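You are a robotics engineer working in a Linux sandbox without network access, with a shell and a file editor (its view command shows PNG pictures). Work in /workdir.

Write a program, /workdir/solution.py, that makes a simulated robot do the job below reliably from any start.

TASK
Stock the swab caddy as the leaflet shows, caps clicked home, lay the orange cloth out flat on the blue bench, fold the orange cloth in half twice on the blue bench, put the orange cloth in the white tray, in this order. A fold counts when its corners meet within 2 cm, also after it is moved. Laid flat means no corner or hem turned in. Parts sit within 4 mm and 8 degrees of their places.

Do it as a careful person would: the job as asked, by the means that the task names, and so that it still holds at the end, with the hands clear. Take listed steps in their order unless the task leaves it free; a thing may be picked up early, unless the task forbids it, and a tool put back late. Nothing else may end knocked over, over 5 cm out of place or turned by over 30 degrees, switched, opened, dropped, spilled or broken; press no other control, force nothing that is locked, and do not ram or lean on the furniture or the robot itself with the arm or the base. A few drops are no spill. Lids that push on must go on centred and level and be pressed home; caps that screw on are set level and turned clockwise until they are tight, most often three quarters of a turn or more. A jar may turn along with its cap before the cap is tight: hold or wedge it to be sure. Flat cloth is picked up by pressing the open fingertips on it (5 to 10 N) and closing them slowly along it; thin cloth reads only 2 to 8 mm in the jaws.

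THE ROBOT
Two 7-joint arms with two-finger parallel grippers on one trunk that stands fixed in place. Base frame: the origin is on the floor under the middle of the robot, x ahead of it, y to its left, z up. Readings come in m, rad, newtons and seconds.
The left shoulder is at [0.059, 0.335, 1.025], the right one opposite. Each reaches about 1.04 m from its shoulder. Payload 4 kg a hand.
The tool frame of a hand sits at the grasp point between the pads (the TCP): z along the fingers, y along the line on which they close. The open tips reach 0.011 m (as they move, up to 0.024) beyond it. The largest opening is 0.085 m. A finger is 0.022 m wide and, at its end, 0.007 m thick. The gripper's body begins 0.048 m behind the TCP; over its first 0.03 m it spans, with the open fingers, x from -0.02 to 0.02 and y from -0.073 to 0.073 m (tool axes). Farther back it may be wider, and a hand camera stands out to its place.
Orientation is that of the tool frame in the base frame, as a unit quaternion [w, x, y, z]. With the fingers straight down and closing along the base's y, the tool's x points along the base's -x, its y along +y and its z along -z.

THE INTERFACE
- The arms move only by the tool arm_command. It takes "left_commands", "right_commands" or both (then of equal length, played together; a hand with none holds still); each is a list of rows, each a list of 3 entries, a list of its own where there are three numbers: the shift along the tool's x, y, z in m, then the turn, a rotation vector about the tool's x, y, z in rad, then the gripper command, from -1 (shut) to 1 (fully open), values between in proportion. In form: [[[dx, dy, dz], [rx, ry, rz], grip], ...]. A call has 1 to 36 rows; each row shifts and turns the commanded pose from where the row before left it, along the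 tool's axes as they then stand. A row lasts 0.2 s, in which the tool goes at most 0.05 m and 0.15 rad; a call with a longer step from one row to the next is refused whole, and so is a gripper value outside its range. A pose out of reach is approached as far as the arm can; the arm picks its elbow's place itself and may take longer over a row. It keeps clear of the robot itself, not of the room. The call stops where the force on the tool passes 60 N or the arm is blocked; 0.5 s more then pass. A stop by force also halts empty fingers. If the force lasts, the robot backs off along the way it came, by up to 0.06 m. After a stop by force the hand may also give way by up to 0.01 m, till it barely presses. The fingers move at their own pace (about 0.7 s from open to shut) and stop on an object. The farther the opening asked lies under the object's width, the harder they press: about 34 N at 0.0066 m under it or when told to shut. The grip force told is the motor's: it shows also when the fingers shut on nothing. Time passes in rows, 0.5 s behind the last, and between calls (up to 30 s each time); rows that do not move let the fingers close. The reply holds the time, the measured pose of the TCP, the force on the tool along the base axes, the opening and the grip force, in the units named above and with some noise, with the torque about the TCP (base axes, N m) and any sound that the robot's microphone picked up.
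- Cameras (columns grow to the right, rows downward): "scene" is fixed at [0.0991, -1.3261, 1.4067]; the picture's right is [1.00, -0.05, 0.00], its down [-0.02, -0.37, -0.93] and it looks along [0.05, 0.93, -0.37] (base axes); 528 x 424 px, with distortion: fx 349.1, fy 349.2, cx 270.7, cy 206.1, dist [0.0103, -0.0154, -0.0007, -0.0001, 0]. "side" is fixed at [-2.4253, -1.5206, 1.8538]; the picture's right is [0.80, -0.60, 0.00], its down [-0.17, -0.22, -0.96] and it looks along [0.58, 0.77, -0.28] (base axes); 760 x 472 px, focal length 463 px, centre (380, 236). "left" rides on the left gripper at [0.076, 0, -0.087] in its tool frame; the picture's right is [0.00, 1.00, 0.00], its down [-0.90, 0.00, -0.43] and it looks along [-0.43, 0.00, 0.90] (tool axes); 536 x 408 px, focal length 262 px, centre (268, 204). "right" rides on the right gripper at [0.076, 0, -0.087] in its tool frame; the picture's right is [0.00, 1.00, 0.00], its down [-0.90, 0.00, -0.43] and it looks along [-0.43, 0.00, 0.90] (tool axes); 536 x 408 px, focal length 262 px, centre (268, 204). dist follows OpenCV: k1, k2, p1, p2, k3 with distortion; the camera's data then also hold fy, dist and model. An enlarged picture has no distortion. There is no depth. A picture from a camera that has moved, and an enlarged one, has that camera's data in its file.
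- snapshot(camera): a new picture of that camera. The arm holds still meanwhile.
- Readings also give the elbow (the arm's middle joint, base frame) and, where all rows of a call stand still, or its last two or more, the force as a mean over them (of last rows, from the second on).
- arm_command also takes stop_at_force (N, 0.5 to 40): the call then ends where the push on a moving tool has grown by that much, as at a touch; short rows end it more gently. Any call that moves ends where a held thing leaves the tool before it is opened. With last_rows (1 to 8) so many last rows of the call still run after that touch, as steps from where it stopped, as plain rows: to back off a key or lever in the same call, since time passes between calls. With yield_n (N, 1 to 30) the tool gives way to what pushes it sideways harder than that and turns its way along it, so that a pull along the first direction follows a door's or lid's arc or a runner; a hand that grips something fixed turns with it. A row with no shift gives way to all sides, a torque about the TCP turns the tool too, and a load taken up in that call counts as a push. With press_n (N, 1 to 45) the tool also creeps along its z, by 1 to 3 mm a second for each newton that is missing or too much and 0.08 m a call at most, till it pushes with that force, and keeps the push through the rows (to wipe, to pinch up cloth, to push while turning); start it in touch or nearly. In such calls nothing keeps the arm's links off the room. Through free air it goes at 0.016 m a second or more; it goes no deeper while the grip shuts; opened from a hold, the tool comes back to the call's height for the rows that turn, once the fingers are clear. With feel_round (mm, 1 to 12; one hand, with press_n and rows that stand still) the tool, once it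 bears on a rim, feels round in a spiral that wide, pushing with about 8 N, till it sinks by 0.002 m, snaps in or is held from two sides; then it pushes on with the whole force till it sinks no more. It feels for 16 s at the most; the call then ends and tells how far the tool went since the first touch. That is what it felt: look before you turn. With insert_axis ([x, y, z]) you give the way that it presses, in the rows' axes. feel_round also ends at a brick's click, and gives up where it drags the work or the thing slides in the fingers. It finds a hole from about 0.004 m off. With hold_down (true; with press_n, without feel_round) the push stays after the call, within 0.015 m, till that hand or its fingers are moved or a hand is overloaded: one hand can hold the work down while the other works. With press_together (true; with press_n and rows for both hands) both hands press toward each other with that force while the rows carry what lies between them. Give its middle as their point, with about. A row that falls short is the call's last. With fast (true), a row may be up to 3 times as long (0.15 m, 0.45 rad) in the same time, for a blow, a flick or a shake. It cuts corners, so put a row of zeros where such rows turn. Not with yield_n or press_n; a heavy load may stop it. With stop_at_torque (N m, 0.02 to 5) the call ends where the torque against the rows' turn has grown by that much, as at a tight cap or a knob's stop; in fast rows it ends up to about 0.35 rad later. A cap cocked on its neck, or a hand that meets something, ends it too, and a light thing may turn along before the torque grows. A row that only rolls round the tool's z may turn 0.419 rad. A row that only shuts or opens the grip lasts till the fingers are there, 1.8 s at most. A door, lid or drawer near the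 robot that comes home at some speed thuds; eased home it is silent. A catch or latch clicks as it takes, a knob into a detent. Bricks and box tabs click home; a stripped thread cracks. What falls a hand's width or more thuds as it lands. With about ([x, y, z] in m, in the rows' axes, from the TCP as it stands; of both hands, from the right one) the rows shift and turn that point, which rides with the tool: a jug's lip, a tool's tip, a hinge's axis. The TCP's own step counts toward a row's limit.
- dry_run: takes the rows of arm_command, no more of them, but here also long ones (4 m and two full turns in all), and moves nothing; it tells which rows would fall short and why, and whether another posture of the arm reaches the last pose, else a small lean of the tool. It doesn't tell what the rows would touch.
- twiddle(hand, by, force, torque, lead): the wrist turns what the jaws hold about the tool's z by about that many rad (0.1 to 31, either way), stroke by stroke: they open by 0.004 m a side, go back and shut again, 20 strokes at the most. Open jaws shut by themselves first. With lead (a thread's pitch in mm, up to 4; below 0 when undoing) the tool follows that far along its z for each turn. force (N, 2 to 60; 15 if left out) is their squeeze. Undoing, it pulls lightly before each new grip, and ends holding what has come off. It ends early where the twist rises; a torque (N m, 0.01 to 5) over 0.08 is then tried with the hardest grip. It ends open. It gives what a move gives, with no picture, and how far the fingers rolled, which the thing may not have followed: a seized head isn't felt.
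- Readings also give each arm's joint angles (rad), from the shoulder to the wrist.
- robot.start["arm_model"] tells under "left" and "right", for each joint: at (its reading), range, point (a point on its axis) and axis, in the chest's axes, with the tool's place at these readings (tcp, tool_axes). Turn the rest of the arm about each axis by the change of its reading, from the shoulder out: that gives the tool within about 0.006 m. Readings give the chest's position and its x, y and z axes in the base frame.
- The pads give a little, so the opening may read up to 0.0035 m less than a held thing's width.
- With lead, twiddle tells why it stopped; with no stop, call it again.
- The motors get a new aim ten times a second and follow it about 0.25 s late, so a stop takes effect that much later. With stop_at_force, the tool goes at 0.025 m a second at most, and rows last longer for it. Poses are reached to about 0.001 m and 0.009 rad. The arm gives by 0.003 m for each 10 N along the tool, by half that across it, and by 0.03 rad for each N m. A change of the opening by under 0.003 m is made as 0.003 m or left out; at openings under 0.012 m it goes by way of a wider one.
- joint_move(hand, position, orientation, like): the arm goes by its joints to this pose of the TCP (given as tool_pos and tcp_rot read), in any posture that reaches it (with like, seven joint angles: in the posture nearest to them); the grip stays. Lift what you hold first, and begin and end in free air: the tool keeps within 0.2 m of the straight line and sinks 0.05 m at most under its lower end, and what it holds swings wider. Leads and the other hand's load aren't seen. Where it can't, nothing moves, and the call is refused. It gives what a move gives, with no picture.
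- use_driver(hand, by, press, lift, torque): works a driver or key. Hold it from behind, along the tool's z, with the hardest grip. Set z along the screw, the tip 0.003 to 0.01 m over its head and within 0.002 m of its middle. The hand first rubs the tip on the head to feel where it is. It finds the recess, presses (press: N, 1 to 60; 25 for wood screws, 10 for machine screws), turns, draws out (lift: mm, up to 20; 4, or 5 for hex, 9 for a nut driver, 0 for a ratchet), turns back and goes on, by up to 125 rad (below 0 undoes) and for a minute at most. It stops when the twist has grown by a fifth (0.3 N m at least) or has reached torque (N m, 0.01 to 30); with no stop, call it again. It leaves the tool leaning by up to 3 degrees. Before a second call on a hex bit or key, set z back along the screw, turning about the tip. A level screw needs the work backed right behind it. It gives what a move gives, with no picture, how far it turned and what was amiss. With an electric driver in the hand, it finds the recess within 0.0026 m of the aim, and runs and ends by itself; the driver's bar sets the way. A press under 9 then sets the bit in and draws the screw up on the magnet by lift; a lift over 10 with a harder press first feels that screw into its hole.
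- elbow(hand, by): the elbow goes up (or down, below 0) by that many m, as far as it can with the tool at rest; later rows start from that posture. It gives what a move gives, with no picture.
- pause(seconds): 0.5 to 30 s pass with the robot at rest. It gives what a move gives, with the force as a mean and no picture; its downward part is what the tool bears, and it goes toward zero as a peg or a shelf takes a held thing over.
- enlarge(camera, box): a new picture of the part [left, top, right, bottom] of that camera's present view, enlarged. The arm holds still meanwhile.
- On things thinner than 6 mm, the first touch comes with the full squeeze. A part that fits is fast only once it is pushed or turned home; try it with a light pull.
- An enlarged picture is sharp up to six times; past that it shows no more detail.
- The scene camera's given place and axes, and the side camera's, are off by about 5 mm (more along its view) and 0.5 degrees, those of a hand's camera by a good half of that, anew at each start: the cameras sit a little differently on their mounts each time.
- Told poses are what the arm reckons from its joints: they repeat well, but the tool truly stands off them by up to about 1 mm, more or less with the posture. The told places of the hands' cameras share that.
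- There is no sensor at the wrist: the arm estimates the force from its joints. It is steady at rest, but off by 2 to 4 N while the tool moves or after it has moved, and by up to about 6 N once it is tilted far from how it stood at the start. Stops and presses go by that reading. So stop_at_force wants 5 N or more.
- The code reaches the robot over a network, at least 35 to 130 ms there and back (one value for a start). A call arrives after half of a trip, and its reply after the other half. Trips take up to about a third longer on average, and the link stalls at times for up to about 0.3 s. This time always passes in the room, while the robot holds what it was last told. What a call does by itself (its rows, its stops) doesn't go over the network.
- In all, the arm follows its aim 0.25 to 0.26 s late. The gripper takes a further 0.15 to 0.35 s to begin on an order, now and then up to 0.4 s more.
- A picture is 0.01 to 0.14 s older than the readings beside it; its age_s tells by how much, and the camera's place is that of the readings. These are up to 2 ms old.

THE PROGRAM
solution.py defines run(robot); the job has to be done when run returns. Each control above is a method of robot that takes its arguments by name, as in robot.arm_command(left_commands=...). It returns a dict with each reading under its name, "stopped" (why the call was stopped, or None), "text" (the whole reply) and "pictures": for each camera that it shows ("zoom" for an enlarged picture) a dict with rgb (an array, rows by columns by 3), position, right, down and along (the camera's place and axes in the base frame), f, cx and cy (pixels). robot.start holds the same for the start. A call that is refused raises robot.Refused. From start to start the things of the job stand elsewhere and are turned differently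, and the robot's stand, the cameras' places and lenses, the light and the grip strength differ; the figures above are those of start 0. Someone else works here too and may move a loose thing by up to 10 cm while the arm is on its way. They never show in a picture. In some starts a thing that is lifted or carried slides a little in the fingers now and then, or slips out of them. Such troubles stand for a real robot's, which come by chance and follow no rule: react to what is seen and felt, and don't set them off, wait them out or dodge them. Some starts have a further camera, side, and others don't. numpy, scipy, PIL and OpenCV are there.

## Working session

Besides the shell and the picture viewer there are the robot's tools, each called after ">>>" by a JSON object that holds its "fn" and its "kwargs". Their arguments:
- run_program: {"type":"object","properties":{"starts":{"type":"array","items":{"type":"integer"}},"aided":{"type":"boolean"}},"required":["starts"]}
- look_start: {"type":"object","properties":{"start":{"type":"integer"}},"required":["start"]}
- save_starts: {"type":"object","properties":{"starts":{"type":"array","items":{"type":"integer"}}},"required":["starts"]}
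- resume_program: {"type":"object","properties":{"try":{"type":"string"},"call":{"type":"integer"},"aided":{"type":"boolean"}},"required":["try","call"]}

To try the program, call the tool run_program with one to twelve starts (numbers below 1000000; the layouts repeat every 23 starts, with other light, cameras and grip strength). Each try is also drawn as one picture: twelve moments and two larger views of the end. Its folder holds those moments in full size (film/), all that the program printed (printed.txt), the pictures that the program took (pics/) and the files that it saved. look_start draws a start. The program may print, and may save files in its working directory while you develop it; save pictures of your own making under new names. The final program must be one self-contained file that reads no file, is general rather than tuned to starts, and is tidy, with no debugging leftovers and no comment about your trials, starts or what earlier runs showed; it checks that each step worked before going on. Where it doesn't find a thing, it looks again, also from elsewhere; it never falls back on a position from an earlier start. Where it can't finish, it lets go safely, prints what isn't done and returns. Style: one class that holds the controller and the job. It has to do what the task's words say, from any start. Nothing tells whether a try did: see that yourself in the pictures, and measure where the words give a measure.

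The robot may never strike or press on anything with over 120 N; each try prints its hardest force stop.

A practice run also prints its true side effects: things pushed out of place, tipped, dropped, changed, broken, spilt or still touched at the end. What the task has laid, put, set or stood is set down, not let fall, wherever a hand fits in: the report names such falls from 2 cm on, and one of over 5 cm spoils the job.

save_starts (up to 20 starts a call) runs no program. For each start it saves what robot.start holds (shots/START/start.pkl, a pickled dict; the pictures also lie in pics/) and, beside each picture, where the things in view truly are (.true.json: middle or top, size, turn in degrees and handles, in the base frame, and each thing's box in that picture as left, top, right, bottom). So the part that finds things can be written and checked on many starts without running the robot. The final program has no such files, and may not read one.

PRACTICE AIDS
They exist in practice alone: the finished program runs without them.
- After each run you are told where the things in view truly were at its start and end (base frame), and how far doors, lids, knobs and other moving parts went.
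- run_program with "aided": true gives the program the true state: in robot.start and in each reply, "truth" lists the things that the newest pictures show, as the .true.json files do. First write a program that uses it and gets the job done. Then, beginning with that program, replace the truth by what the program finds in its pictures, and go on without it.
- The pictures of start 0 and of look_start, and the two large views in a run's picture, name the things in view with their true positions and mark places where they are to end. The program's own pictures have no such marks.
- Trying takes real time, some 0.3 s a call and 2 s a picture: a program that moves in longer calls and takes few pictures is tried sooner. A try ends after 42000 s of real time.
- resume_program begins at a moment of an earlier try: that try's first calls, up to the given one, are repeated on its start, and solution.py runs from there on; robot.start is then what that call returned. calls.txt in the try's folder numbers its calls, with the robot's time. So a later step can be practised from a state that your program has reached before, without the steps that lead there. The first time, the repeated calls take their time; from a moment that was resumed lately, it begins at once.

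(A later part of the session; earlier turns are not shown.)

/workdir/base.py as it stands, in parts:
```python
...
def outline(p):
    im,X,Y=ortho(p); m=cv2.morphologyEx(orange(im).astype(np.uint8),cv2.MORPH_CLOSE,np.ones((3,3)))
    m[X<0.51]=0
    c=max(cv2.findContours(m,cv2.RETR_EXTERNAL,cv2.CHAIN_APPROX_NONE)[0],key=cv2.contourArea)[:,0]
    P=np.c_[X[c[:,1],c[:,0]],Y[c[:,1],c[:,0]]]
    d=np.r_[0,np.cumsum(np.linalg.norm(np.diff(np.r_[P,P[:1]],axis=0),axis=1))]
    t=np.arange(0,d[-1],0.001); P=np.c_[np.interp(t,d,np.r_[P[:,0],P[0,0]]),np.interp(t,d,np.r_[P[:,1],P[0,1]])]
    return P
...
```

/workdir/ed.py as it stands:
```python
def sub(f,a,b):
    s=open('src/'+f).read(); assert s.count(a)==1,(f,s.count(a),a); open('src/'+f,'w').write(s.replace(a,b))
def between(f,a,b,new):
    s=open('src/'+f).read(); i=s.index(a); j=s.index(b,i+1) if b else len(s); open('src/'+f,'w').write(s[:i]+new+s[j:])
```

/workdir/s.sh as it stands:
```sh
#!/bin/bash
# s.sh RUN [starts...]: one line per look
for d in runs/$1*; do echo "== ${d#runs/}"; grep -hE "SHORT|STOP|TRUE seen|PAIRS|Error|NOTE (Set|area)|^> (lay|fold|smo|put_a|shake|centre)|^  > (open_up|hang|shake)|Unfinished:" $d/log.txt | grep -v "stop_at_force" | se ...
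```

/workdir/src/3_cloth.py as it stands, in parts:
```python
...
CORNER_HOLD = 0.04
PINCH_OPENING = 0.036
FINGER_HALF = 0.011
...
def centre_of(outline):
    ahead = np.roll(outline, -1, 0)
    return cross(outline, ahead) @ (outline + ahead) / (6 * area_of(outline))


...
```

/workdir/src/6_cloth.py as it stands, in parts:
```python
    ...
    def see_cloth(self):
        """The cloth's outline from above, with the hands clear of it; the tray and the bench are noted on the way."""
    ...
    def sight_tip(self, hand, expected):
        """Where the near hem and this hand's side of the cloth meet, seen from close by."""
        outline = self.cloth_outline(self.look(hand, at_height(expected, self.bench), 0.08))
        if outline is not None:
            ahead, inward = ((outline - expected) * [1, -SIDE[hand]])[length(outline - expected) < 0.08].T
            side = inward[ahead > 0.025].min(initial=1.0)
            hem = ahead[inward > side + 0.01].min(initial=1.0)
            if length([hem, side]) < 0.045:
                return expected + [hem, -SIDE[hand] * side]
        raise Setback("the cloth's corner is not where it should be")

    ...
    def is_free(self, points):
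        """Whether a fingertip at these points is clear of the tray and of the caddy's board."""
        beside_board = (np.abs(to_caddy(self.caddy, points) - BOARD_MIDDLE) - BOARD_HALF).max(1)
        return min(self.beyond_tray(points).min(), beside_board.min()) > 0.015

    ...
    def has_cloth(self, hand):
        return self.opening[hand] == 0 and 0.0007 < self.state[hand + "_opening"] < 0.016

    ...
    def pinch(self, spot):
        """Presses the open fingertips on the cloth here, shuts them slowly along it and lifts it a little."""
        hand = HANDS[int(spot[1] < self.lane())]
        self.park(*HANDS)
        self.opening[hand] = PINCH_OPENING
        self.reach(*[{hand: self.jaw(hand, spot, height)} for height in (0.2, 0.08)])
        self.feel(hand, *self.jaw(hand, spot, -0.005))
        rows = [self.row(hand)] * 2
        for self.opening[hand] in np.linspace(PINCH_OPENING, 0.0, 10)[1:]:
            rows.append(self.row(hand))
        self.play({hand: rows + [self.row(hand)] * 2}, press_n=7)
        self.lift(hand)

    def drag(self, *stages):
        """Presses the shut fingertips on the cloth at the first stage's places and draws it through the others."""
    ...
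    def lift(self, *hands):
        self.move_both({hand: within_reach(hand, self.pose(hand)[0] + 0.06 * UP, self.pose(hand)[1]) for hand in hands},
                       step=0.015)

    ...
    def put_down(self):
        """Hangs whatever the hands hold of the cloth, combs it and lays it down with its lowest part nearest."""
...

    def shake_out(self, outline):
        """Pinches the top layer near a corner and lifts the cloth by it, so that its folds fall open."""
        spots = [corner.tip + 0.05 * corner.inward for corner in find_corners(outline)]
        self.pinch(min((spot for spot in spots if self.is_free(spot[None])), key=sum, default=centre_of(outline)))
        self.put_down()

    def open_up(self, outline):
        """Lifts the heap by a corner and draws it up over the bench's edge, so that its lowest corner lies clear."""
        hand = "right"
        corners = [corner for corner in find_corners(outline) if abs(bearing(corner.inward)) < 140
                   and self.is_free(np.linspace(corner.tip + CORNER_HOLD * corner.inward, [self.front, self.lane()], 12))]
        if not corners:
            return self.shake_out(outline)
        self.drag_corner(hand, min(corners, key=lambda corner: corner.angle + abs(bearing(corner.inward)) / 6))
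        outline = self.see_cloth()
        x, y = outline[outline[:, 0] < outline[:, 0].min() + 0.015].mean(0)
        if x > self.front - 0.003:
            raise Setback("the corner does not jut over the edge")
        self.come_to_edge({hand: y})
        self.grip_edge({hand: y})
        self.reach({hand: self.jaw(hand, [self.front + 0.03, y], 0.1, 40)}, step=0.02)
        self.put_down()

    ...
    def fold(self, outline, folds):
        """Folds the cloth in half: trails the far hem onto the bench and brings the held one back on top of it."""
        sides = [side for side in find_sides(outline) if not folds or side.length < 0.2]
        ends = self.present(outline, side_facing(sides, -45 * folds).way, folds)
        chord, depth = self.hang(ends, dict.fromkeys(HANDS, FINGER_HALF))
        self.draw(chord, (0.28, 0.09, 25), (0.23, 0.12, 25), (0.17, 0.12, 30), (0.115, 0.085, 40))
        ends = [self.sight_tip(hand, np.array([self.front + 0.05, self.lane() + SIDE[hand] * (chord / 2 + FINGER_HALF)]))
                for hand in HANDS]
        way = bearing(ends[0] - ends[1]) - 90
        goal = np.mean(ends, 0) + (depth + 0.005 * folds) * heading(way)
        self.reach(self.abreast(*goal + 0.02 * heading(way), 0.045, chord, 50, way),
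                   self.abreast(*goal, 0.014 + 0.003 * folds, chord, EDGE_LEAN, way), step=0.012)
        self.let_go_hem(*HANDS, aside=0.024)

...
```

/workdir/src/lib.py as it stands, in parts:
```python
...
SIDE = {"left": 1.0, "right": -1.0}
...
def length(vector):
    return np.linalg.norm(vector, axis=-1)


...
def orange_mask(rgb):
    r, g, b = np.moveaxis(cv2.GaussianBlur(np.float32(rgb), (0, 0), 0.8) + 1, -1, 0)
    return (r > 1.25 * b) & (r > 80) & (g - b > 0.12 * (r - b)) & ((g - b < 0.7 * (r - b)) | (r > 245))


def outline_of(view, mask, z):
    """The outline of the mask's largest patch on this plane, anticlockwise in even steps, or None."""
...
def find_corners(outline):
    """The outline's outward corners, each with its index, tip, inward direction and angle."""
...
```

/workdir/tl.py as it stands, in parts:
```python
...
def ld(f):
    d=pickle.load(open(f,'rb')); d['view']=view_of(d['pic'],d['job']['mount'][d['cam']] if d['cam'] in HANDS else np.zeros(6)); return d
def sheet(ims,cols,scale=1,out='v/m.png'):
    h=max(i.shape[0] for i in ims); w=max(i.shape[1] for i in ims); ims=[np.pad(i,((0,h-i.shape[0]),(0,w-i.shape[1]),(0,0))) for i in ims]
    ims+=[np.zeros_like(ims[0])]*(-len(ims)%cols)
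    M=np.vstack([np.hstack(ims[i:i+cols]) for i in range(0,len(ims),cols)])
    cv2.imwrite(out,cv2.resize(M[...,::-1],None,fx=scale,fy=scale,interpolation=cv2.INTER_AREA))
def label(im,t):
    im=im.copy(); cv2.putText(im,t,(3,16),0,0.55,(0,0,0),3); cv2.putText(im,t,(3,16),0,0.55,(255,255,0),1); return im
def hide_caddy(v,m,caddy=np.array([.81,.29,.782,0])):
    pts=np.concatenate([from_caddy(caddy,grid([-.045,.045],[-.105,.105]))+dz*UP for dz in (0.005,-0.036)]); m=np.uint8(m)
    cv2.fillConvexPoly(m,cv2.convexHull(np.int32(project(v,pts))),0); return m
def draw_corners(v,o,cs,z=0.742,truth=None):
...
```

View /workdir/v/m.png

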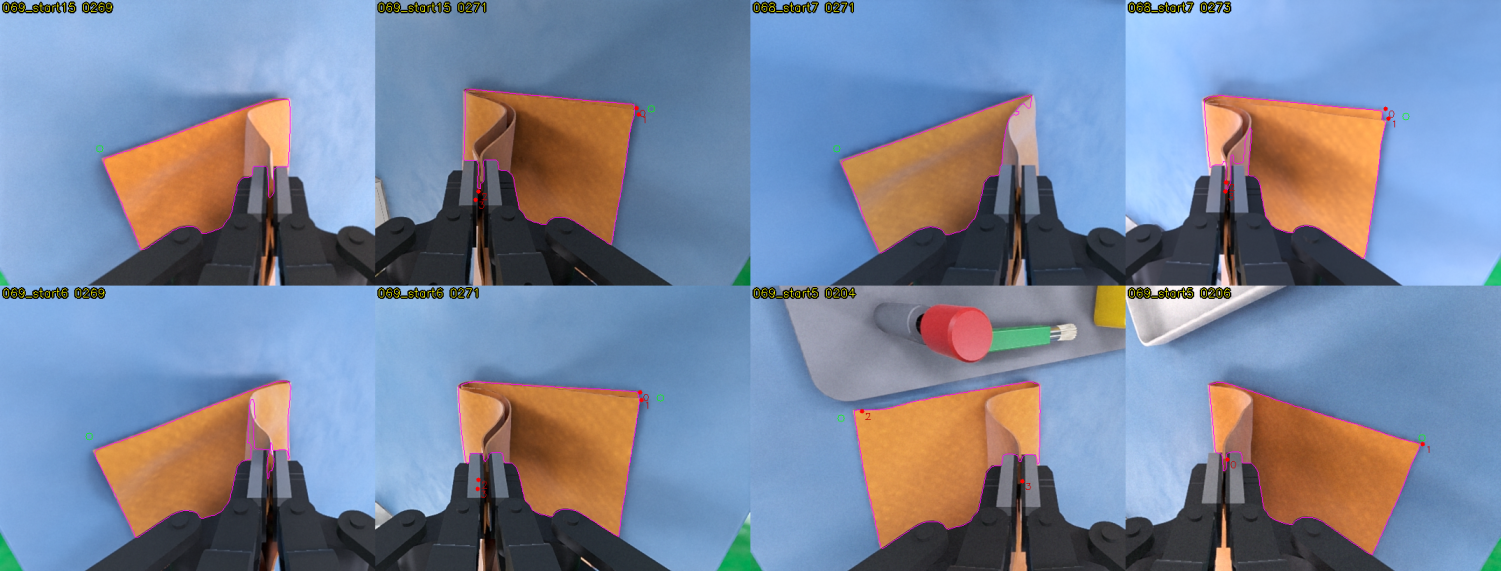

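```bash
cd /workdir && cat ed.py && cp -r src old/src_069 && python3 - <<'EOF'
from ed import *
f='src/6_cloth.py'
s=open(f).read()
s=s.replace("""                return expected + [hem, -SIDE[hand] * side]
""","""                return outline[length(outline - expected - [hem, -SIDE[hand] * side]).argmin()]
""")
s=s.replace("(0.28, 0.09, 25), (0.23, 0.12, 25), (0.17, 0.12, 30), (0.115, 0.085, 40))","(0.28, 0.09, 25), (0.235, 0.113, 25), (0.18, 0.11, 27), (0.128, 0.085, 35))")
open(f,'w').write(s)
EOF
python3 - <<'EOF'
import sys; sys.argv=['x']
from tl import *
ims=[]
for r in ('069_start2','069_start12'):
    fs=sorted(glob.glob(f'runs/{r}/*see_cloth.pkl'))
    for f in fs[-26:][:12]:
        d=ld(f); v=d['view']; o=outline_of(v,hide_caddy(v,orange_mask(v.rgb)),0.742)
        ims.append(label(draw_corners(v,o,find_corners(o),truth=d['truth'])[:250,90:450],f.split('_start')[1][:-14]))
sheet(ims,6,0.75)
EOF
./s.sh 069_start2 | cut -c1-110 | head -40
```

```text
def sub(f,a,b):
    s=open('src/'+f).read(); assert s.count(a)==1,(f,s.count(a),a); open('src/'+f,'w').write(s.replace(a,b))
def between(f,a,b,new):
    s=open('src/'+f).read(); i=s.index(a); j=s.index(b,i+1) if b else len(s); open('src/'+f,'w').write(s[:i]+new+s[j:])
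== 069_start2

0.24 top 58  | [112 159 197 142] gaps [ 1 3 22 21]  | open_up 
0.5 top 41  | [164 226 202 313] gaps [17 2 54 21] 
0.66 top 21  | [254 175 277 322] gaps [ 6 22 17 47] 
0.71 top 27  | [260 258 202 310] gaps [ 5 23 22 8]  | hang
0.92 top 15  | [260 299 286 294] gaps [1 1 6 6] 
0.93 top 16  | [294 298 294 251] gaps [0 7 7 3]  | hang
1 top 4  | [296 298 295 294] gaps [4 3 2 1]  | fold  0 | hang | Setback made to slip
0.39 top 20  | [163 466 101 274] gaps [ 1 23 50 3]  | shake_out 
0.44 top 22  | [170 333 113 324] gaps [79 10 26 16]  | open_up 
0.44 top 18  | [173 424 199 290] gaps [96 23 51 2] 
0.41 top 16  | [170 345 117 340] gaps [26 1 43 17]  | shake_out 
0.41 top 34  | [169 206 105 354] gaps [ 6 1 22 15]  | open_up 
0.4 top 33  | [171 214 109 389] gaps [ 9 3 19 18] 
0.57 top 16  | [319 312 174 281] gaps [30 3 54 0]  | open_up 
0.57 top 11  | [ 93 313 312 552] gaps [115 28 2 24] 
0.49 top 22  | [161 277 188 396] gaps [25 61 7 49]  | shake_out 
0.51 top 19  | [277 368 174 295] gaps [32 3 69 1]  | open_up 
0.51 top 19  | [314 271 363 151] gaps [ 8 30 4 72] 
0.45 top 20  | [148 261 132 429] gaps [33 38 19 39]  | shake_out 
0.47 top 21  | [144 268 134 437] gaps [28 39 4 31]  | open_up 
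0.47 top 21  | [131 294 137 429] gaps [25 39 2 30] 
0.47 top 21  | [ 233 1344 1867 379] gaps [ 5 80 1403 80]  | shake_out 
0.49 top 29  | [220 271 165 284] gaps [39 16 39 11]  | open_up 
0.49 top 27  | [227 272 173 283] gaps [42 17 23 8] 
0.49 top 16  | [174 181 269 405] gaps [28 46 19 64]  | shake_out 
0.45 top 43  | [199 223 94 327] gaps [23 4 2 13]  | open_up 
0.45 top 42  | [202 227 91 336] gaps [21 3 9 14] 
0.5 top 17  | [173 213 233 409] gaps [29 53 5 65]  | open_up 
0.53 top 16  | [177 318 138 402] gaps [31 60 13 25] 
0.42 top 24  | [149 421 129 316] gaps [48 60 52 11]  | shake_out 
0.42 top 23  | [230 388 127 357] gaps [ 1 91 5 44]  | open_up 
0.42 top 23  | [162 446 126 332] gaps [59 64 47 4] 
0.39 top 37  | [169 321 94 300] gaps [12 52 12 24]  | shake_out 
0.41 top 27  | [179 224 88 346] gaps [6 0 7 6]  | open_up 
0.43 top 25  | [184 234 85 371] gaps [7 2 3 2] 
0.55 top 16  | [319 327 265 206] gaps [41 0 83 3]  | open_up 
0.56 top 12  | [235 328 317 240] gaps [ 2 38 1 32] 
0.48 top 18  | [166 196 220 450] gaps [56 50 6 54]  | shake_out  | <run_path>.Unfinished: the cloth is not fol
```

View /workdir/v/m.png

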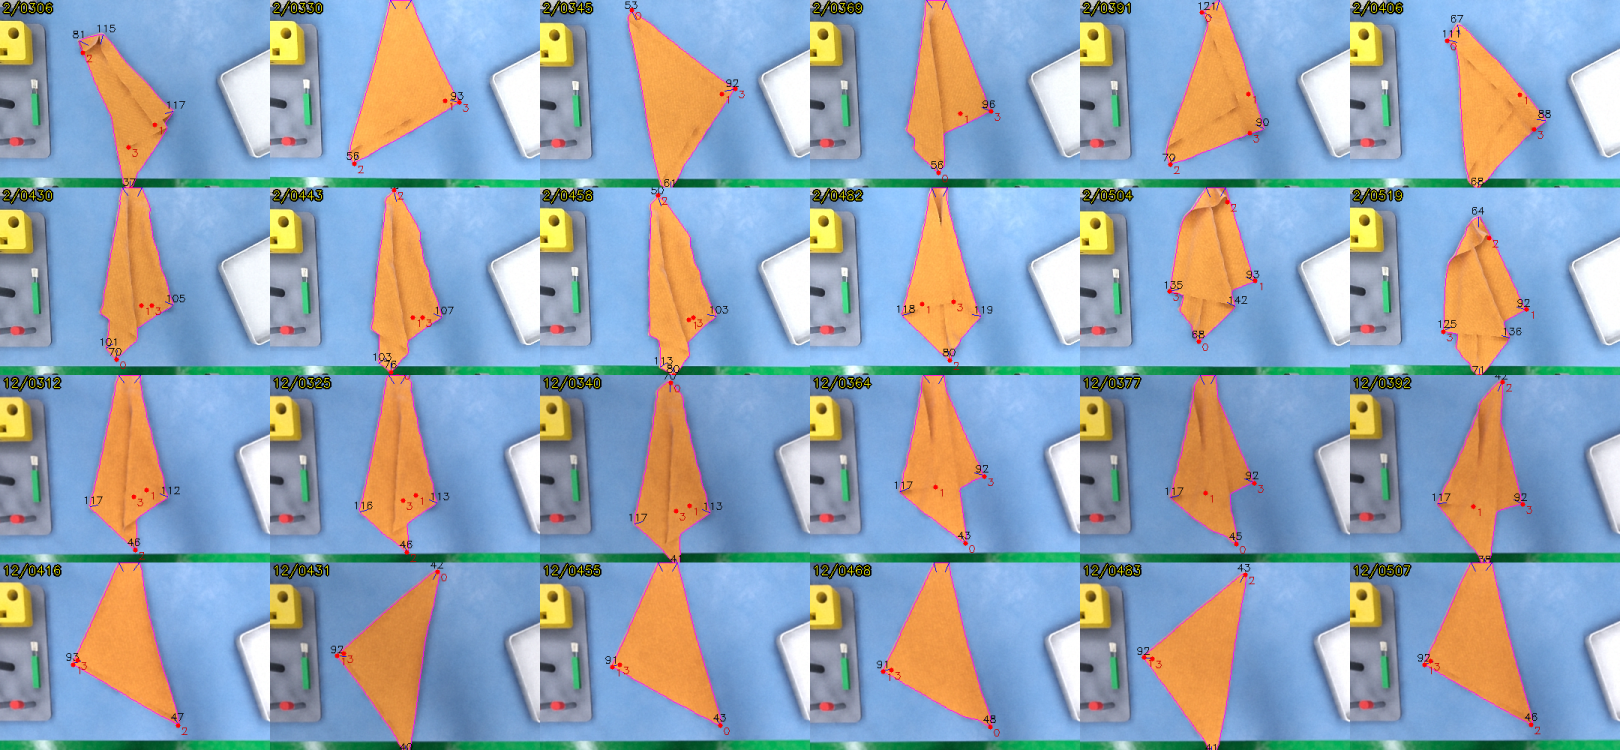

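```bash
cd /workdir && for r in 069_start2 069_start12 069_start3 069_start4 069_start6 069_start10; do echo $r; grep -A14 "> pinch" runs/$r/log.txt | grep -E "> pinch|press_n|< pinch" -A1 | grep -E "pinch \[|^ *#" | sed -E 's/ +/ /g; s/t[0-9.]+ //' | awk '/pinch/{printf "\n%s",$0; next}{ for(i=1;i<=NF;i++) if($i=="op") printf " z%s op %s;", $5,$(i+1)}'; echo; done
```

```text
069_start2

 > pinch [ 0.5611 -0.0456] z0.766] op 0.0030; z0.8217] op 0.0022;
 > pinch [ 0.5748 -0.0153] z0.7661] op 0.0015; z0.8202] op 0.0011;
 > pinch [ 0.5752 -0.0023] z0.7663] op 0.0015; z0.8192] op 0.0015;
 > pinch [ 0.5811 -0.0066] z0.7667] op 0.0007; z0.8199] op 0.0007;
 > pinch [ 0.577 -0.0394] z0.7656] op 0.0030; z0.8204] op 0.0022;
 > pinch [ 0.5767 -0.0163] z0.7657] op 0.0030; z0.8195] op 0.0019;
 > pinch [ 0.5765 -0.0237] z0.7669] op 0.0011; z0.822] op 0.0007;
 > pinch [ 0.621 -0.0207] z0.7665] op 0.0089; z0.82] op 0.0085;
 > pinch [ 0.6824 -0.0834] z0.7668] op 0.0022; z0.8202] op 0.0022;
069_start12

 > pinch [ 0.6031 -0.1375] z0.7666] op 0.0016; z0.822] op 0.0016;
 > pinch [ 0.5703 -0.0122] z0.7666] op 0.0000; z0.823] op 0.0000;
 > pinch [ 0.5824 -0.057 ] z0.7666] op 0.0000; z0.8232] op 0.0000;
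 > pinch [ 0.5911 -0.1107] z0.7663] op 0.0000; z0.8234] op 0.0000;
 > pinch [ 0.5917 -0.1149] z0.7662] op 0.0019; z0.8216] op 0.0019;
 > pinch [ 0.7093 -0.0727] z0.7673] op 0.0019; z0.8033] op 0.0000;
 > pinch [ 0.5903 -0.0138] z0.7658] op 0.0016; z0.8206] op 0.0016;
 > pinch [ 0.5809 -0.0075] z0.7652] op 0.0000; z0.8202] op 0.0000;
 > pinch [ 0.5861 -0.0112] z0.7657] op 0.0000; z0.8214] op 0.0000;
069_start3

 > pinch [ 0.6636 -0.0686] z0.7676] op 0.0019; z0.8241] op 0.0019;
069_start4

 > pinch [ 0.5965 -0.0688] z0.7685] op 0.0065; z0.8247] op 0.0060;
 > pinch [ 0.6778 -0.0243] z0.7664] op 0.0000; z0.7952] op 0.0000;
 > pinch [ 0.7013 -0.1038] z0.767] op 0.0048; z0.8225] op 0.0048;
069_start6

 > pinch [ 0.5376 -0.0815] z0.767] op 0.0020; z0.8237] op 0.0020;
069_start10

 > pinch [ 0.6124 -0.0573] z0.7668] op 0.0017; z0.8225] op 0.0017;
```

```bash
cd /workdir && grep -A32 "> pinch" runs/069_start12/log.txt | sed -n 70,105p | cut -c1-170
```

```text
    > get_ready left True
      #365 t701.2 l [0.4804, 0.2998, 1.0202] F[-1.4, -3.5, 0.3] op 0.0853  
    < get_ready None
    > get_ready right True
      #366 t704.5 r [0.4805, -0.3, 1.02] F[1.5, 0.6, 0.4] op 0.0848  
    < get_ready None
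    #367 t706.6 r [0.5819, -0.0554, 0.9637] F[-0.2, -0.9, 1.3] op 0.0365  
    #368 t707.7 r [0.583, -0.0582, 0.8448] F[1.4, 0.6, -0.1] op 0.0365  
    #369 t712.0 r [0.5839, -0.0557, 0.7655] F[0.1, 0.1, 1.8] op 0.0365 stop_at_force=6 STOP stopped in row 18 (right hand): the force on the tool changed by as mu 
    #370 t721.3 r [0.5844, -0.0556, 0.7666] F[-0.1, 0.5, 7.0] op 0.0000 press_n=7  
    #371 t722.9 r [0.584, -0.0565, 0.8232] F[-0.2, 1.5, 0.4] op 0.0000  
  < pinch None
  > put_down
  < put_down None
< shake_out None
> see_cloth
  #372 t724.7 r [0.5839, -0.0556, 0.96] F[0.6, 0.5, 0.9] op 0.0853  
  > get_ready left True
    #373 t725.5 l [0.4803, 0.2999, 1.0202] F[-0.7, -0.5, 0.2] op 0.0853  
  < get_ready None
  > get_ready right True
    #374 t728.6 r [0.4807, -0.2999, 1.0198] F[1.2, -1.0, 1.2] op 0.0853  
  < get_ready None
  #375 t731.7 r [0.5887, -0.0305, 1.1111] F[0.7, -0.9, 0.1] op 0.0853  
  #377 pic 0377_see_cloth
< see_cloth <(473, 2)>
TRUE seen [[535,-85,7],[658,-12,17],[937,-26,3],[682,-128,1]] open 0.48 top 20 
NOTE area 0.439 sides [178. 211. 228. 351.] gaps [12.  5. 14. 56.] front 0.510 lane -0.025
> lay_flat <(473, 2)>
  > open_up <(473, 2)>
    > drag_corner right {index=239 tip=[ 0.538  -0.0861] inward=[0.8289 0.5594] angle=45.22}
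      > get_ready right True
--
  > pinch [ 0.5911 -0.1107]
    > get_ready left True
      #456 t883.9 l [0.4801, 0.3, 1.0202] F[-1.4, -2.6, -0.1] op 0.0853  
```

```bash
cd /workdir && python3 - <<'EOF'
from ed import *
between('6_cloth.py','    def shake_out(self','    def open_up(','''    def shake_out(self, outline):
        """Lifts the cloth by its top layer near a corner that stands out sideways, so that its folds fall open."""
        middle = centre_of(outline)
        across = np.linalg.svd(outline - middle, full_matrices=False)[2][1]
        corners = sorted(find_corners(outline), key=lambda corner: -abs((corner.tip - middle) @ across))
        spots = [corner.tip + 0.055 * corner.inward for corner in corners]
        for spot in [spot for spot in spots if self.is_free(spot[None])][:2] + [middle]:
            if self.pinch(spot):
                return self.put_down()

''')
sub('6_cloth.py','''press_n=7)
        self.lift(hand)
''','''press_n=7)
        self.lift(hand)
        return self.has_cloth(hand)
''')
sub('3_cloth.py','PINCH_OPENING = 0.036','PINCH_OPENING = 0.048')
EOF
cat src/5_stock.py
```

```text
    # ------------------------------------------------------------ finding the caddy and its parts

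    def find_caddy(self, hand):
        """Finds the caddy, feels its height and calibrates the hand's camera on its edges."""
        for y in (0.3, 0.05, 0.55):
            self.move(hand, ([0.6, y * SIDE[hand], 1.04], attitude(0, 20)))
            view = self.look(hand)
            self.caddy = rough_caddy(view, np.arange(0.66, 0.9, 0.015))
            if self.caddy is not None:
                break
        else:
            raise Unfinished("the caddy was not found")
        pictures = [view.picture] + self.circle_caddy(hand, 22)
        self.caddy, self.mount[hand], _ = fit_caddy(pictures, self.caddy, self.mount[hand], True, True)
        angles = attitude(self.caddy[3], 20)
        edge = rotation_of(angles).apply([-0.011, 0, fingertip_depth(0)])
        spot = from_caddy(self.caddy, [-0.018, 0.028]) - edge
        self.opening[hand] = 0.0
        self.travel(hand, spot + 0.03 * UP, angles, self.caddy[2] + 0.15)
        if self.feel(hand, spot - 0.025 * UP, angles):
            raise Unfinished("the caddy was not felt where it was seen")
        self.caddy[2] = self.pose(hand)[0][2] + edge[2]
        self.caddy, self.mount[hand], _ = fit_caddy(pictures, self.caddy, self.mount[hand], True)
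        self.bench = self.caddy[2] - CADDY_HEIGHT - BOARD_THICKNESS
        self.shift(hand, 0.03 * UP)

    def circle_caddy(self, hand, lean):
        """Three pictures of the caddy, between which the hand turns its camera round."""
        toward = bearing(self.caddy[:3] - shoulder(hand))
        pictures = []
        for spin in (80, 0, -80):
            angles = attitude(toward + SIDE[hand] * spin, lean, toward)
            self.move(hand, (viewpoint(self.caddy[:3], angles, 0.27, 120), angles))
            pictures.append(self.look(hand, self.caddy[:3], 0.12).picture)
        return pictures

    def calibrate(self, hand):
        """Calibrates a further hand's camera on the caddy."""
        _, mount, share = fit_caddy(self.circle_caddy(hand, 36), self.caddy, self.mount[hand], True)
        if share > 0.3:
            self.mount[hand] = mount
        self.park(hand, flipped=False)

    def track_caddy(self, view, hand):
        """Corrects the caddy's pose from a picture, and with it what stands on its board; False if it is unclear."""
        caddy, _, share = fit_caddy([view.picture], self.caddy, self.mount[hand])
        if share < 0.3:
            rough = rough_caddy(view, [self.caddy[2]])
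            if rough is not None:
                caddy, _, share = fit_caddy([view.picture], rough, self.mount[hand])
        if share < 0.3:
            return False
        for thing in self.loose:
            thing.foot = at_height(from_caddy(caddy, to_caddy(self.caddy, thing.foot)), thing.foot[2])
        self.caddy = caddy
        return True

    def seat(self, kind, hole):
        """Where a part's foot is once it is home."""
        return from_caddy(self.caddy, HOLES[hole]) + (PARTS[kind].seat - HOLE_DEPTH) * UP

    def survey(self, hand, aside=0.0):
        """Looks from three sides for the parts that are not in the caddy yet."""
        middle = from_caddy(self.caddy, BOARD_MIDDLE) + [-0.025, aside, 0]
        self.opening[hand] = FULL_OPENING
        views = []
        for tilt in (0, 25, -25):
            angles = np.array([0.0, 16.0, tilt])
            self.travel(hand, viewpoint(middle, angles, 0.38, 135), angles, self.bench + 0.2)
            views.append(self.look(hand, middle, 0.19))
        if not aside:
            self.track_caddy(views[0], hand)
            self.grey = board_grey(views[0], self.caddy)
        spots = on_ground(self.caddy, middle[:2] + grid(np.arange(-0.16, 0.22, 0.003), np.arange(-0.26, 0.26, 0.003)))
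        beside_caddy = spots[(np.abs(to_caddy(self.caddy, spots)) > np.add(CADDY_HALF, 0.005)).any(1)]
        for view in views:
            self.tell_colours(view)
            for image in view.maps.values():
                image *= above_fingers(view)
            for kind, hole in self.stocked:
                blank_out(view, kind, self.seat(kind, hole), UP)
        self.loose = []
        for kind in PARTS:
            for _ in range(sum(step[0] == kind and step not in self.stocked for step in LEAFLET)):
                trials = find_part(views, kind, beside_caddy, False), find_part(views, kind, spots, True)
                thing = max(trials, key=lambda trial: trial.score - 0.1 * trial.lying)
                if thing.score - 0.1 * thing.lying > 0.35:
                    self.loose.append(thing)
                    for view in views:
                        blank_out(view, kind, thing.foot, thing.axis)
        self.holders = self.holders or [(to_caddy(self.caddy, thing.foot), PARTS[thing.kind].holder)
                                        for thing in self.loose if PARTS[thing.kind].holder and not thing.lying]

    def tell_colours(self, view):
        """Gives a picture its colour maps, allowing for its exposure."""
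        ground = view.rgb[..., 1][above_fingers(view) & ~yellow_mask(view.rgb)]
        exposure = np.clip(np.median(ground) / self.grey[1], 0.75, 1.1) if len(ground) else 1.0
        view.maps = colour_maps(view, self.grey * exposure)

    def locate(self, hand, kind):
        """A loose part of this kind: the one last seen, else one found on the board or beside it."""
        for aside in (None, 0.0, -0.25, 0.2):
            if aside is not None:
                self.survey(hand, aside)
            things = [thing for thing in self.loose if thing.kind == kind]
            for thing in sorted(things, key=lambda thing: -thing.lying - thing.foot[1]):
                if not thing.lying or self.inspect(hand, thing):
                    return thing
        raise Unfinished(f"the {kind} was not found")

    def inspect(self, hand, thing):
        """Looks at a lying part from straight above; False if it is not there."""
        middle, angles = thing.foot + PARTS[thing.kind].length / 2 * thing.axis, attitude(0, 15)
        self.opening[hand] = FULL_OPENING
        self.travel(hand, *within_reach(hand, viewpoint(middle, angles, 0.26, 150), angles), self.bench + 0.16)
        return self.sight(hand, thing)

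    def sight(self, hand, thing):
        """Corrects a part's pose from close by; False if it is no longer there."""
        part = PARTS[thing.kind]
        if thing.lying:
            middle = thing.foot + sum(part.bands[0][:2]) / 2 * thing.axis
            view = self.look(hand, middle, length(middle - thing.foot) + 0.03)
            self.tell_colours(view)
            spots = on_ground(self.caddy, middle[:2] + grid(*[np.arange(-0.014, 0.0141, 0.002)] * 2))
            found = find_part([view], thing.kind, spots, True)
            if found.score > 0.5:
                thing.foot, thing.axis = found.foot, found.axis
            return found.score > 0.5
        view = self.look(hand, thing.foot + part.length * UP, part.width / 2 + 0.016)
        foot = find_rim(view, thing.kind, thing.foot, 0.008)
        thing.foot = thing.foot if foot is None else foot
        return foot is not None

    def is_home(self, hand, kind, hole):
        """Whether the part is seen in its place in the caddy."""
        seat, angles = self.seat(kind, hole), attitude(0, 20)
        top = seat + PARTS[kind].length * UP
        self.travel(hand, viewpoint(top, angles, 0.19, 120), angles, self.bench + 0.18)
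        view = self.look(hand, top - 0.015 * UP, 0.04)
        self.tell_colours(view)
        spots = seat + at_height(grid([-0.002, 0.002], [-0.002, 0.002]), 0.0)
        return (find_part([view], kind, spots, False).score > 0.38
                and (not PARTS[kind].rims or find_rim(view, kind, seat, 0.005) is not None))

    # ------------------------------------------------------------ stocking the caddy

    def obstacles(self, *but):
        """What stands on the bench, as upright cylinders: rows of x, y, radius and top."""
        ground = self.caddy[2] - CADDY_HEIGHT
        rows = [np.r_[from_caddy(self.caddy, [0, y])[:2], 0.04, self.caddy[2]] for y in np.linspace(-0.07, 0.07, 9)]
        standing = [(kind, self.seat(kind, hole)) for kind, hole in self.stocked]
        for thing in self.loose:
            part = PARTS[thing.kind]
            if any(thing is other for other in but):
                continue
            if thing.lying:
                rows += [np.r_[(thing.foot + t * thing.axis)[:2], part.width / 2, thing.foot[2] + part.width / 2]
                         for t in np.linspace(0, part.length, 8)]
            else:
                standing.append((thing.kind, thing.foot))
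        rows += [np.r_[foot[:2], PARTS[kind].width / 2, foot[2] + PARTS[kind].length] for kind, foot in standing]
        rows += [np.r_[from_caddy(self.caddy, spot)[:2], 0.012, ground + top] for spot, top in self.holders]
        if self.tray is not None:
            rim = grid(*[np.linspace(-1, 1, 15)] * 2)
            rows += [np.r_[x, y, 0.003, z] for x, y, z in from_caddy(self.tray, rim[np.abs(rim).max(1) == 1] * TRAY_HALF)]
        return np.array(rows)

    def hold_position(self, thing, foot, axis, angles):
        """The TCP position for holding a part that has this foot and axis."""
        part = PARTS[thing.kind]
        beyond = min(0.012, part.width / 2 - 0.0035) if thing.lying else 0.012
        return foot + part.grasp * axis - rotation_of(angles).apply(UP) * (fingertip_depth(part.width) - beyond)

    def room(self, hand, thing, foot, axis, angles, opening, obstacles):
        """How good a hold is, in mm: its clearance as far as that matters, less what it lacks in reach."""
        position = self.hold_position(thing, foot, axis, angles)
        others = obstacles[(length(obstacles[:, :2] - foot[:2]) > 0.006) | (obstacles[:, 2] > 0.03)]
        free = clearance(rotation_of(angles).apply(hand_points(opening)) + position, others)
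        beyond = max(overreach(hand, position + rise * UP, angles) for rise in (0.0, 0.03 if thing.lying else 0.12))
        return 1000 * (min(free, 0.004) - 0.004 - 2 * max(beyond, 0.0))

    def plan_transfer(self, hand, thing, seat, obstacles):
        """The hand's attitudes for taking and for seating a part, or None if no hold is free and within reach."""
        width = PARTS[thing.kind].width
        spins = self.caddy[3] + np.arange(-90, 91, 10)
        if thing.lying:
            takes = [(lean, spin_along(thing.axis), lean - 90) for lean in (80, 70, 60)]
        else:
            takes = [(lean, spin, lean) for lean in (20, 25, 30) for spin in spins]
        puts = {(lean, spin): self.room(hand, thing, seat, UP, attitude(spin, lean), width + 0.007, obstacles)
                for lean in {take[0] for take in takes}
                for spin in (self.caddy[3:] if thing.kind == "brush" else spins)}
        best_value, best = -np.inf, None
        for lean, spin, slant in takes:
            take = self.room(hand, thing, thing.foot, thing.axis, attitude(spin, slant), width + 0.012, obstacles)
            for (put_lean, put_spin), put in puts.items():
                value = take + put - abs(slant) / 3 - abs(put_spin) / 30 - abs(put_spin - spin) / 4 * (not thing.lying)
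                if put_lean == lean and min(take, put) > -5 and value > best_value:
                    best_value, best = value, (attitude(spin, slant), attitude(put_spin, lean))
        return best

    def take(self, hand, thing, angles):
        """Comes down on a part in stages, looking again at each, and grips it; False if that failed."""
        part = PARTS[thing.kind]

        def hold(rise=0.0):
            turn = angle_between(heading(angles[0]), thing.axis) if thing.lying else 0.0
            aligned = attitude(angles[0] + turn, angles[1:] @ heading(angles[0]))
            return self.hold_position(thing, thing.foot, thing.axis, aligned) + rise * UP, aligned

        self.opening[hand] = part.width + 0.012
        over = self.bench + 0.16
        self.travel(hand, *within_reach(hand, *hold(over - hold()[0][2])), over)
        if not thing.lying and not self.sight(hand, thing):
            return False
        for rise in (0.03 + (part.length - part.grasp) * (not thing.lying), 0.0):
            if hold(rise)[0][2] > over - 0.02:
                continue
            self.move(hand, (at_height(hold()[0], self.pose(hand)[0][2]), self.pose(hand)[1]))
            self.feel(hand, *hold(rise))
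            if self.pose(hand)[0][2] > hold(rise + 0.006)[0][2]:
                return False
            if (rise or not thing.lying) and not (self.sight(hand, thing) and abs(hold()[1][0] - angles[0]) < 25):
                return False
        if not thing.lying:
            self.move(hand, hold())
        self.set_opening([hand], 0.0)
        self.note_grip(hand, thing.foot, thing.axis)
        return self.holds(hand, thing.kind)

    def holds(self, hand, kind):
        return -0.007 < self.state[hand + "_opening"] - PARTS[kind].width < 0.003

    def note_grip(self, hand, foot, axis):
        """Remembers how the held part sits in the tool frame."""
        position, angles = self.pose(hand)
        self.held = rotation_of(angles).inv().apply([foot - position, axis])

    def carry(self, hand, thing, foot, angles):
        """Carries the held part's foot to a place, no higher than its way needs; False if it was lost."""
        here, now = self.pose(hand)
        position = foot - rotation_of(angles).apply(self.held[0])
        obstacles = np.r_[self.obstacles(thing), [[*here[:2], 1.0, self.bench]]]
        points = np.r_[hand_points(PARTS[thing.kind].width), body_points(thing.kind, *self.held)]
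        for over in np.arange(max(here[2] + 0.02, position[2]), here[2] + 0.3, 0.005):
            way = [within_reach(hand, at_height(here, over), now), within_reach(hand, at_height(position, over), angles)]
            if all(clearance(rotation_of(pose[3:]).apply(points) + pose[:3], obstacles) > 0.008
                   for pose in np.linspace(np.concatenate(way[0]), np.concatenate(way[1]), 16)):
                break
        self.move(hand, (here + 0.012 * UP, now), *way, (position, angles), step=0.025)
        return self.holds(hand, thing.kind)

    def set_down(self, hand, thing, foot, angles):
        """Sets the held part down with its foot here and lets go."""
        if self.carry(hand, thing, foot + (PARTS[thing.kind].holder * (not thing.lying) + 0.01) * UP, angles):
            self.feel(hand, foot - rotation_of(angles).apply(self.held[0]) - 0.015 * UP, angles)
        self.let_go(hand, thing.kind)

    def let_go(self, hand, kind):
        """Opens just enough to free the part and withdraws."""
        self.set_opening([hand], max(PARTS[kind].width + 0.007, self.opening[hand]))
        position, angles = self.pose(hand)
        position = position + 0.02 * UP - 0.03 * rotation_of(angles).apply(UP) * (length(angles[1:]) > 45)
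        self.move(hand, (position, angles), within_reach(hand, at_height(position, self.bench + 0.18), angles))

    def best_hold(self, hand, thing, obstacles):
        """The most room that a hold of the part has where it is, and the hand's attitude for that hold."""
        if thing.lying:
            holds = [attitude(spin_along(thing.axis), lean) for lean in (0, -10, 10, -20, 20, -30, 30, -40, 40)]
        else:
            holds = [attitude(spin, lean) for lean in (20, 35) for spin in sorted(range(-90, 91, 15), key=abs)]
        opening = PARTS[thing.kind].width + 0.012
        return max(((self.room(hand, thing, thing.foot, thing.axis, angles, opening, obstacles), angles)
                    for angles in holds), key=lambda hold: hold[0])

    def move_aside(self, hand, thing, angles):
        """Takes a part and sets it down on the bare bench, a lying one turned so that it can be stood up from there."""
        part, obstacles = PARTS[thing.kind], self.obstacles(thing)
        view, slant = self.overview(hand, self.caddy[1]), angles[1:] @ heading(angles[0])
        spots = on_ground(self.caddy, from_caddy(self.caddy, grid(np.arange(-0.22, -0.05, 0.02), [-0.2, 0.19, 0.22])))
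        for spot in spots[np.argsort(length(spots - thing.foot))]:
            around = spot + at_height(0.06 * heading(np.arange(0, 360, 15)), 0.0)
            if shows_bench(view, around).mean() < 0.95 or clearance(spot[None], obstacles) < 0.075:
                continue
            for spin in (-180, 0, -90, 90) if thing.lying else (0,):
                axis = at_height(heading(spin), 0.0) if thing.lying else UP
                foot = spot + thing.lying * (part.width / 2 * UP - part.grasp * axis)
                if all(self.room(hand, thing, foot, axis, attitude(spin, lean), part.width + 0.012, obstacles) > -2
                       for lean in (slant, -30 if thing.lying else 20)):
                    if self.take(hand, thing, angles):
                        return self.set_down(hand, thing, foot, attitude(spin, slant))
                    return self.let_go(hand, thing.kind)
        raise Unfinished(f"there is no room to set the {thing.kind} down")

    def draw_clear(self, hand, thing):
        """Presses the shut fingertips on a lying part that is hemmed in, and slides or rolls it into the open."""
        def worth(shift, angles):
            follows = (shift + (shift @ thing.axis) * thing.axis) / 2
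            shares = np.linspace(0, 1, 6)
            gaps = [clearance(core + share * follows, obstacles) for share in shares]
            fingers = rotation_of(angles).apply(hand_points(0.0)) + fingertips_at(top, angles)[0]
            free = min(clearance(fingers + share * shift, obstacles) for share in shares)
            moved = SimpleNamespace(kind=thing.kind, foot=thing.foot + follows, axis=thing.axis, lying=True)
            squeeze = min(min(gaps) - min(gaps[0], part.width / 2), 0.0) + 2 * min(free, 0.0)
            return max(self.best_hold(hand, moved, obstacles)[0], -15) + 1000 * squeeze - 30 * length(shift)

        part, obstacles = PARTS[thing.kind], self.obstacles(thing)
        core = thing.foot + np.outer(np.linspace(0, part.length, 12), thing.axis)
        top = thing.foot + part.grasp * thing.axis + part.width / 2 * UP
        ways = [0.03 * thing.axis, 0.06 * thing.axis, 0.09 * thing.axis, 0.024 * np.cross(UP, thing.axis)]
        spins = (bearing(thing.axis) + np.array([0, 45, 90, 135]) + 90) % 180 - 90
        shift, angles = max(((sign * way, within_reach(hand, top + sign * way + 0.04 * UP, attitude(spin))[1])
                             for way in ways for sign in (1, -1) for spin in spins), key=lambda move: worth(*move))
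        self.opening[hand] = 0.0
        self.travel(hand, *fingertips_at(top + 0.04 * UP, angles), self.bench + 0.16)
        if not self.feel(hand, *fingertips_at(top - 0.008 * UP, angles)) and self.fingertips(hand)[2] < top[2] + 0.007:
            self.shift(hand, shift, step=0.005, press_n=5)
        self.shift(hand, 0.015 * UP, step=0.005)
        self.move(hand, within_reach(hand, at_height(self.pose(hand)[0], self.bench + 0.18), angles))

    def make_room(self, hand, thing):
        """Moves a part that cannot be stocked from where it is or, if it is hemmed in, what is most in the way."""
        room = self.best_hold(hand, thing, self.obstacles(thing))[0]
        gains = [(self.best_hold(hand, thing, self.obstacles(thing, other))[0] - room, other) for other in self.loose
                 if other.lying or not PARTS[other.kind].holder]
        for other in [thing] + [other for gain, other in sorted(gains, key=lambda pair: -pair[0]) if gain > 1]:
            room, angles = self.best_hold(hand, other, self.obstacles(other))
            if room > -4:
                return self.move_aside(hand, other, angles)
        if thing.lying:
            self.draw_clear(hand, thing)

    def aim(self, hand, thing, hole, angles):
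        """From beside its hole, the pose that seats the held part, by what the camera shows of both."""
        part, seat = PARTS[thing.kind], self.seat(thing.kind, hole)
        if not thing.lying:
            self.track_caddy(self.look(hand), hand)
            seat = self.seat(thing.kind, hole)
            position, now = self.pose(hand)
            top = position + rotation_of(now).apply(self.held[0] + part.length * self.held[1])
            view = self.look(hand, (top + seat + (part.mouth - part.seat) * UP) / 2, 0.04)
            self.note_grip(hand, *find_held(view, thing.kind, top - part.length * UP, at_height(heading(now[0]), 0.0)))
            host = find_rim(view, part.host, self.seat(part.host, hole), 0.004) if part.host else None
            seat = seat if host is None else at_height(host, seat[2])
        upright = Rotation.from_rotvec(np.cross(rotation_of(angles).apply(self.held[1]), UP)) * rotation_of(angles)
        return seat - upright.apply(self.held[0]), attitude_of(upright)

    def insert(self, hand, thing, hole, angles):
        """Lowers the held part into its place, trying beside it where it catches; False if it did not get home."""
        part = PARTS[thing.kind]
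        depth = part.mouth - part.seat
        beside = (depth + 0.012) * UP - at_height(0.018 * heading(angles[0]), 0.0)
        self.clicked = False
        for nudge in 0.001 * np.array([(0, 0), (0, 0), (1.5, 0), (-1.5, 0), (0, 1.5), (0, -1.5), (3, 0), (-3, 0)]):
            if not self.carry(hand, thing, self.seat(thing.kind, hole) + beside, angles):
                return False
            home, upright = self.aim(hand, thing, hole, angles)
            home[:2] += nudge
            for _ in range(2):
                self.move(hand, (home + (depth + 0.012) * UP, upright))
            for force in (TOUCH_FORCE, 11):
                if self.pose(hand)[0][2] > home[2] + 0.003:
                    self.feel(hand, home - 0.025 * UP, upright, force)
            if thing.lying and self.pose(hand)[0][2] > home[2] + depth / 2:
                self.play({hand: [self.row(hand)] * 3}, press_n=8, feel_round=5,
                          insert_axis=rotation_of(upright).inv().apply(-UP).tolist())
            if self.pose(hand)[0][2] < home[2] + depth / 2:
                if not part.host or self.press_home(hand) or self.pose(hand)[0][2] < home[2] + 0.001:
                    return True
            self.move(hand, (at_height(self.pose(hand)[0], home[2] + depth + 0.012), upright), step=0.015)
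        return False

    def press_home(self, hand):
        """Pushes the held cap straight down, giving way sideways, till it clicks; False if it did not."""
        to_tool = rotation_of(self.pose(hand)[1]).inv()
        pushed = np.zeros(3)
        while not self.clicked and pushed[2] > -0.05 and self.state[hand + "_force"][2] < 48:
            push = at_height(np.clip(0.0005 * np.array(self.state[hand + "_force"][:2]), -0.003, 0.003), -0.007)
            if not self.play({hand: [self.row(hand, to_tool.apply(push)), self.row(hand), self.row(hand)]}):
                return self.clicked
            pushed += push
        self.play({hand: [self.row(hand, to_tool.apply(-pushed / 4))] * 4})
        return self.clicked

    def stock_part(self, hand, kind, hole):
        """One attempt at one step of the leaflet; True if the part is then seen in its place."""
        thing = self.locate(hand, kind)
        plan = self.plan_transfer(hand, thing, self.seat(kind, hole), self.obstacles(thing))
        done = False
        if plan is not None:
            taken = self.take(hand, thing, plan[0])
            if taken and not self.insert(hand, thing, hole, plan[1]) and self.holds(hand, kind):
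                self.set_down(hand, thing, thing.foot, plan[0])
            else:
                self.let_go(hand, kind)
                done = taken and self.is_home(hand, kind, hole)
        else:
            self.make_room(hand, thing)
        self.loose = [other for other in self.loose if done and other is not thing]
        return done

    def stock_caddy(self):
        hand = "left"
        for each in HANDS:
            self.get_ready(each)
        self.find_caddy(hand)
        self.park(hand, flipped=False)
        self.calibrate("right")
        for kind, hole in LEAFLET:
            if not any(self.stock_part(hand, kind, hole) for _ in range(10)):
                raise Unfinished(f"the {kind} is not home in the caddy")
            self.stocked.append((kind, hole))
        self.steps_done = 1
```

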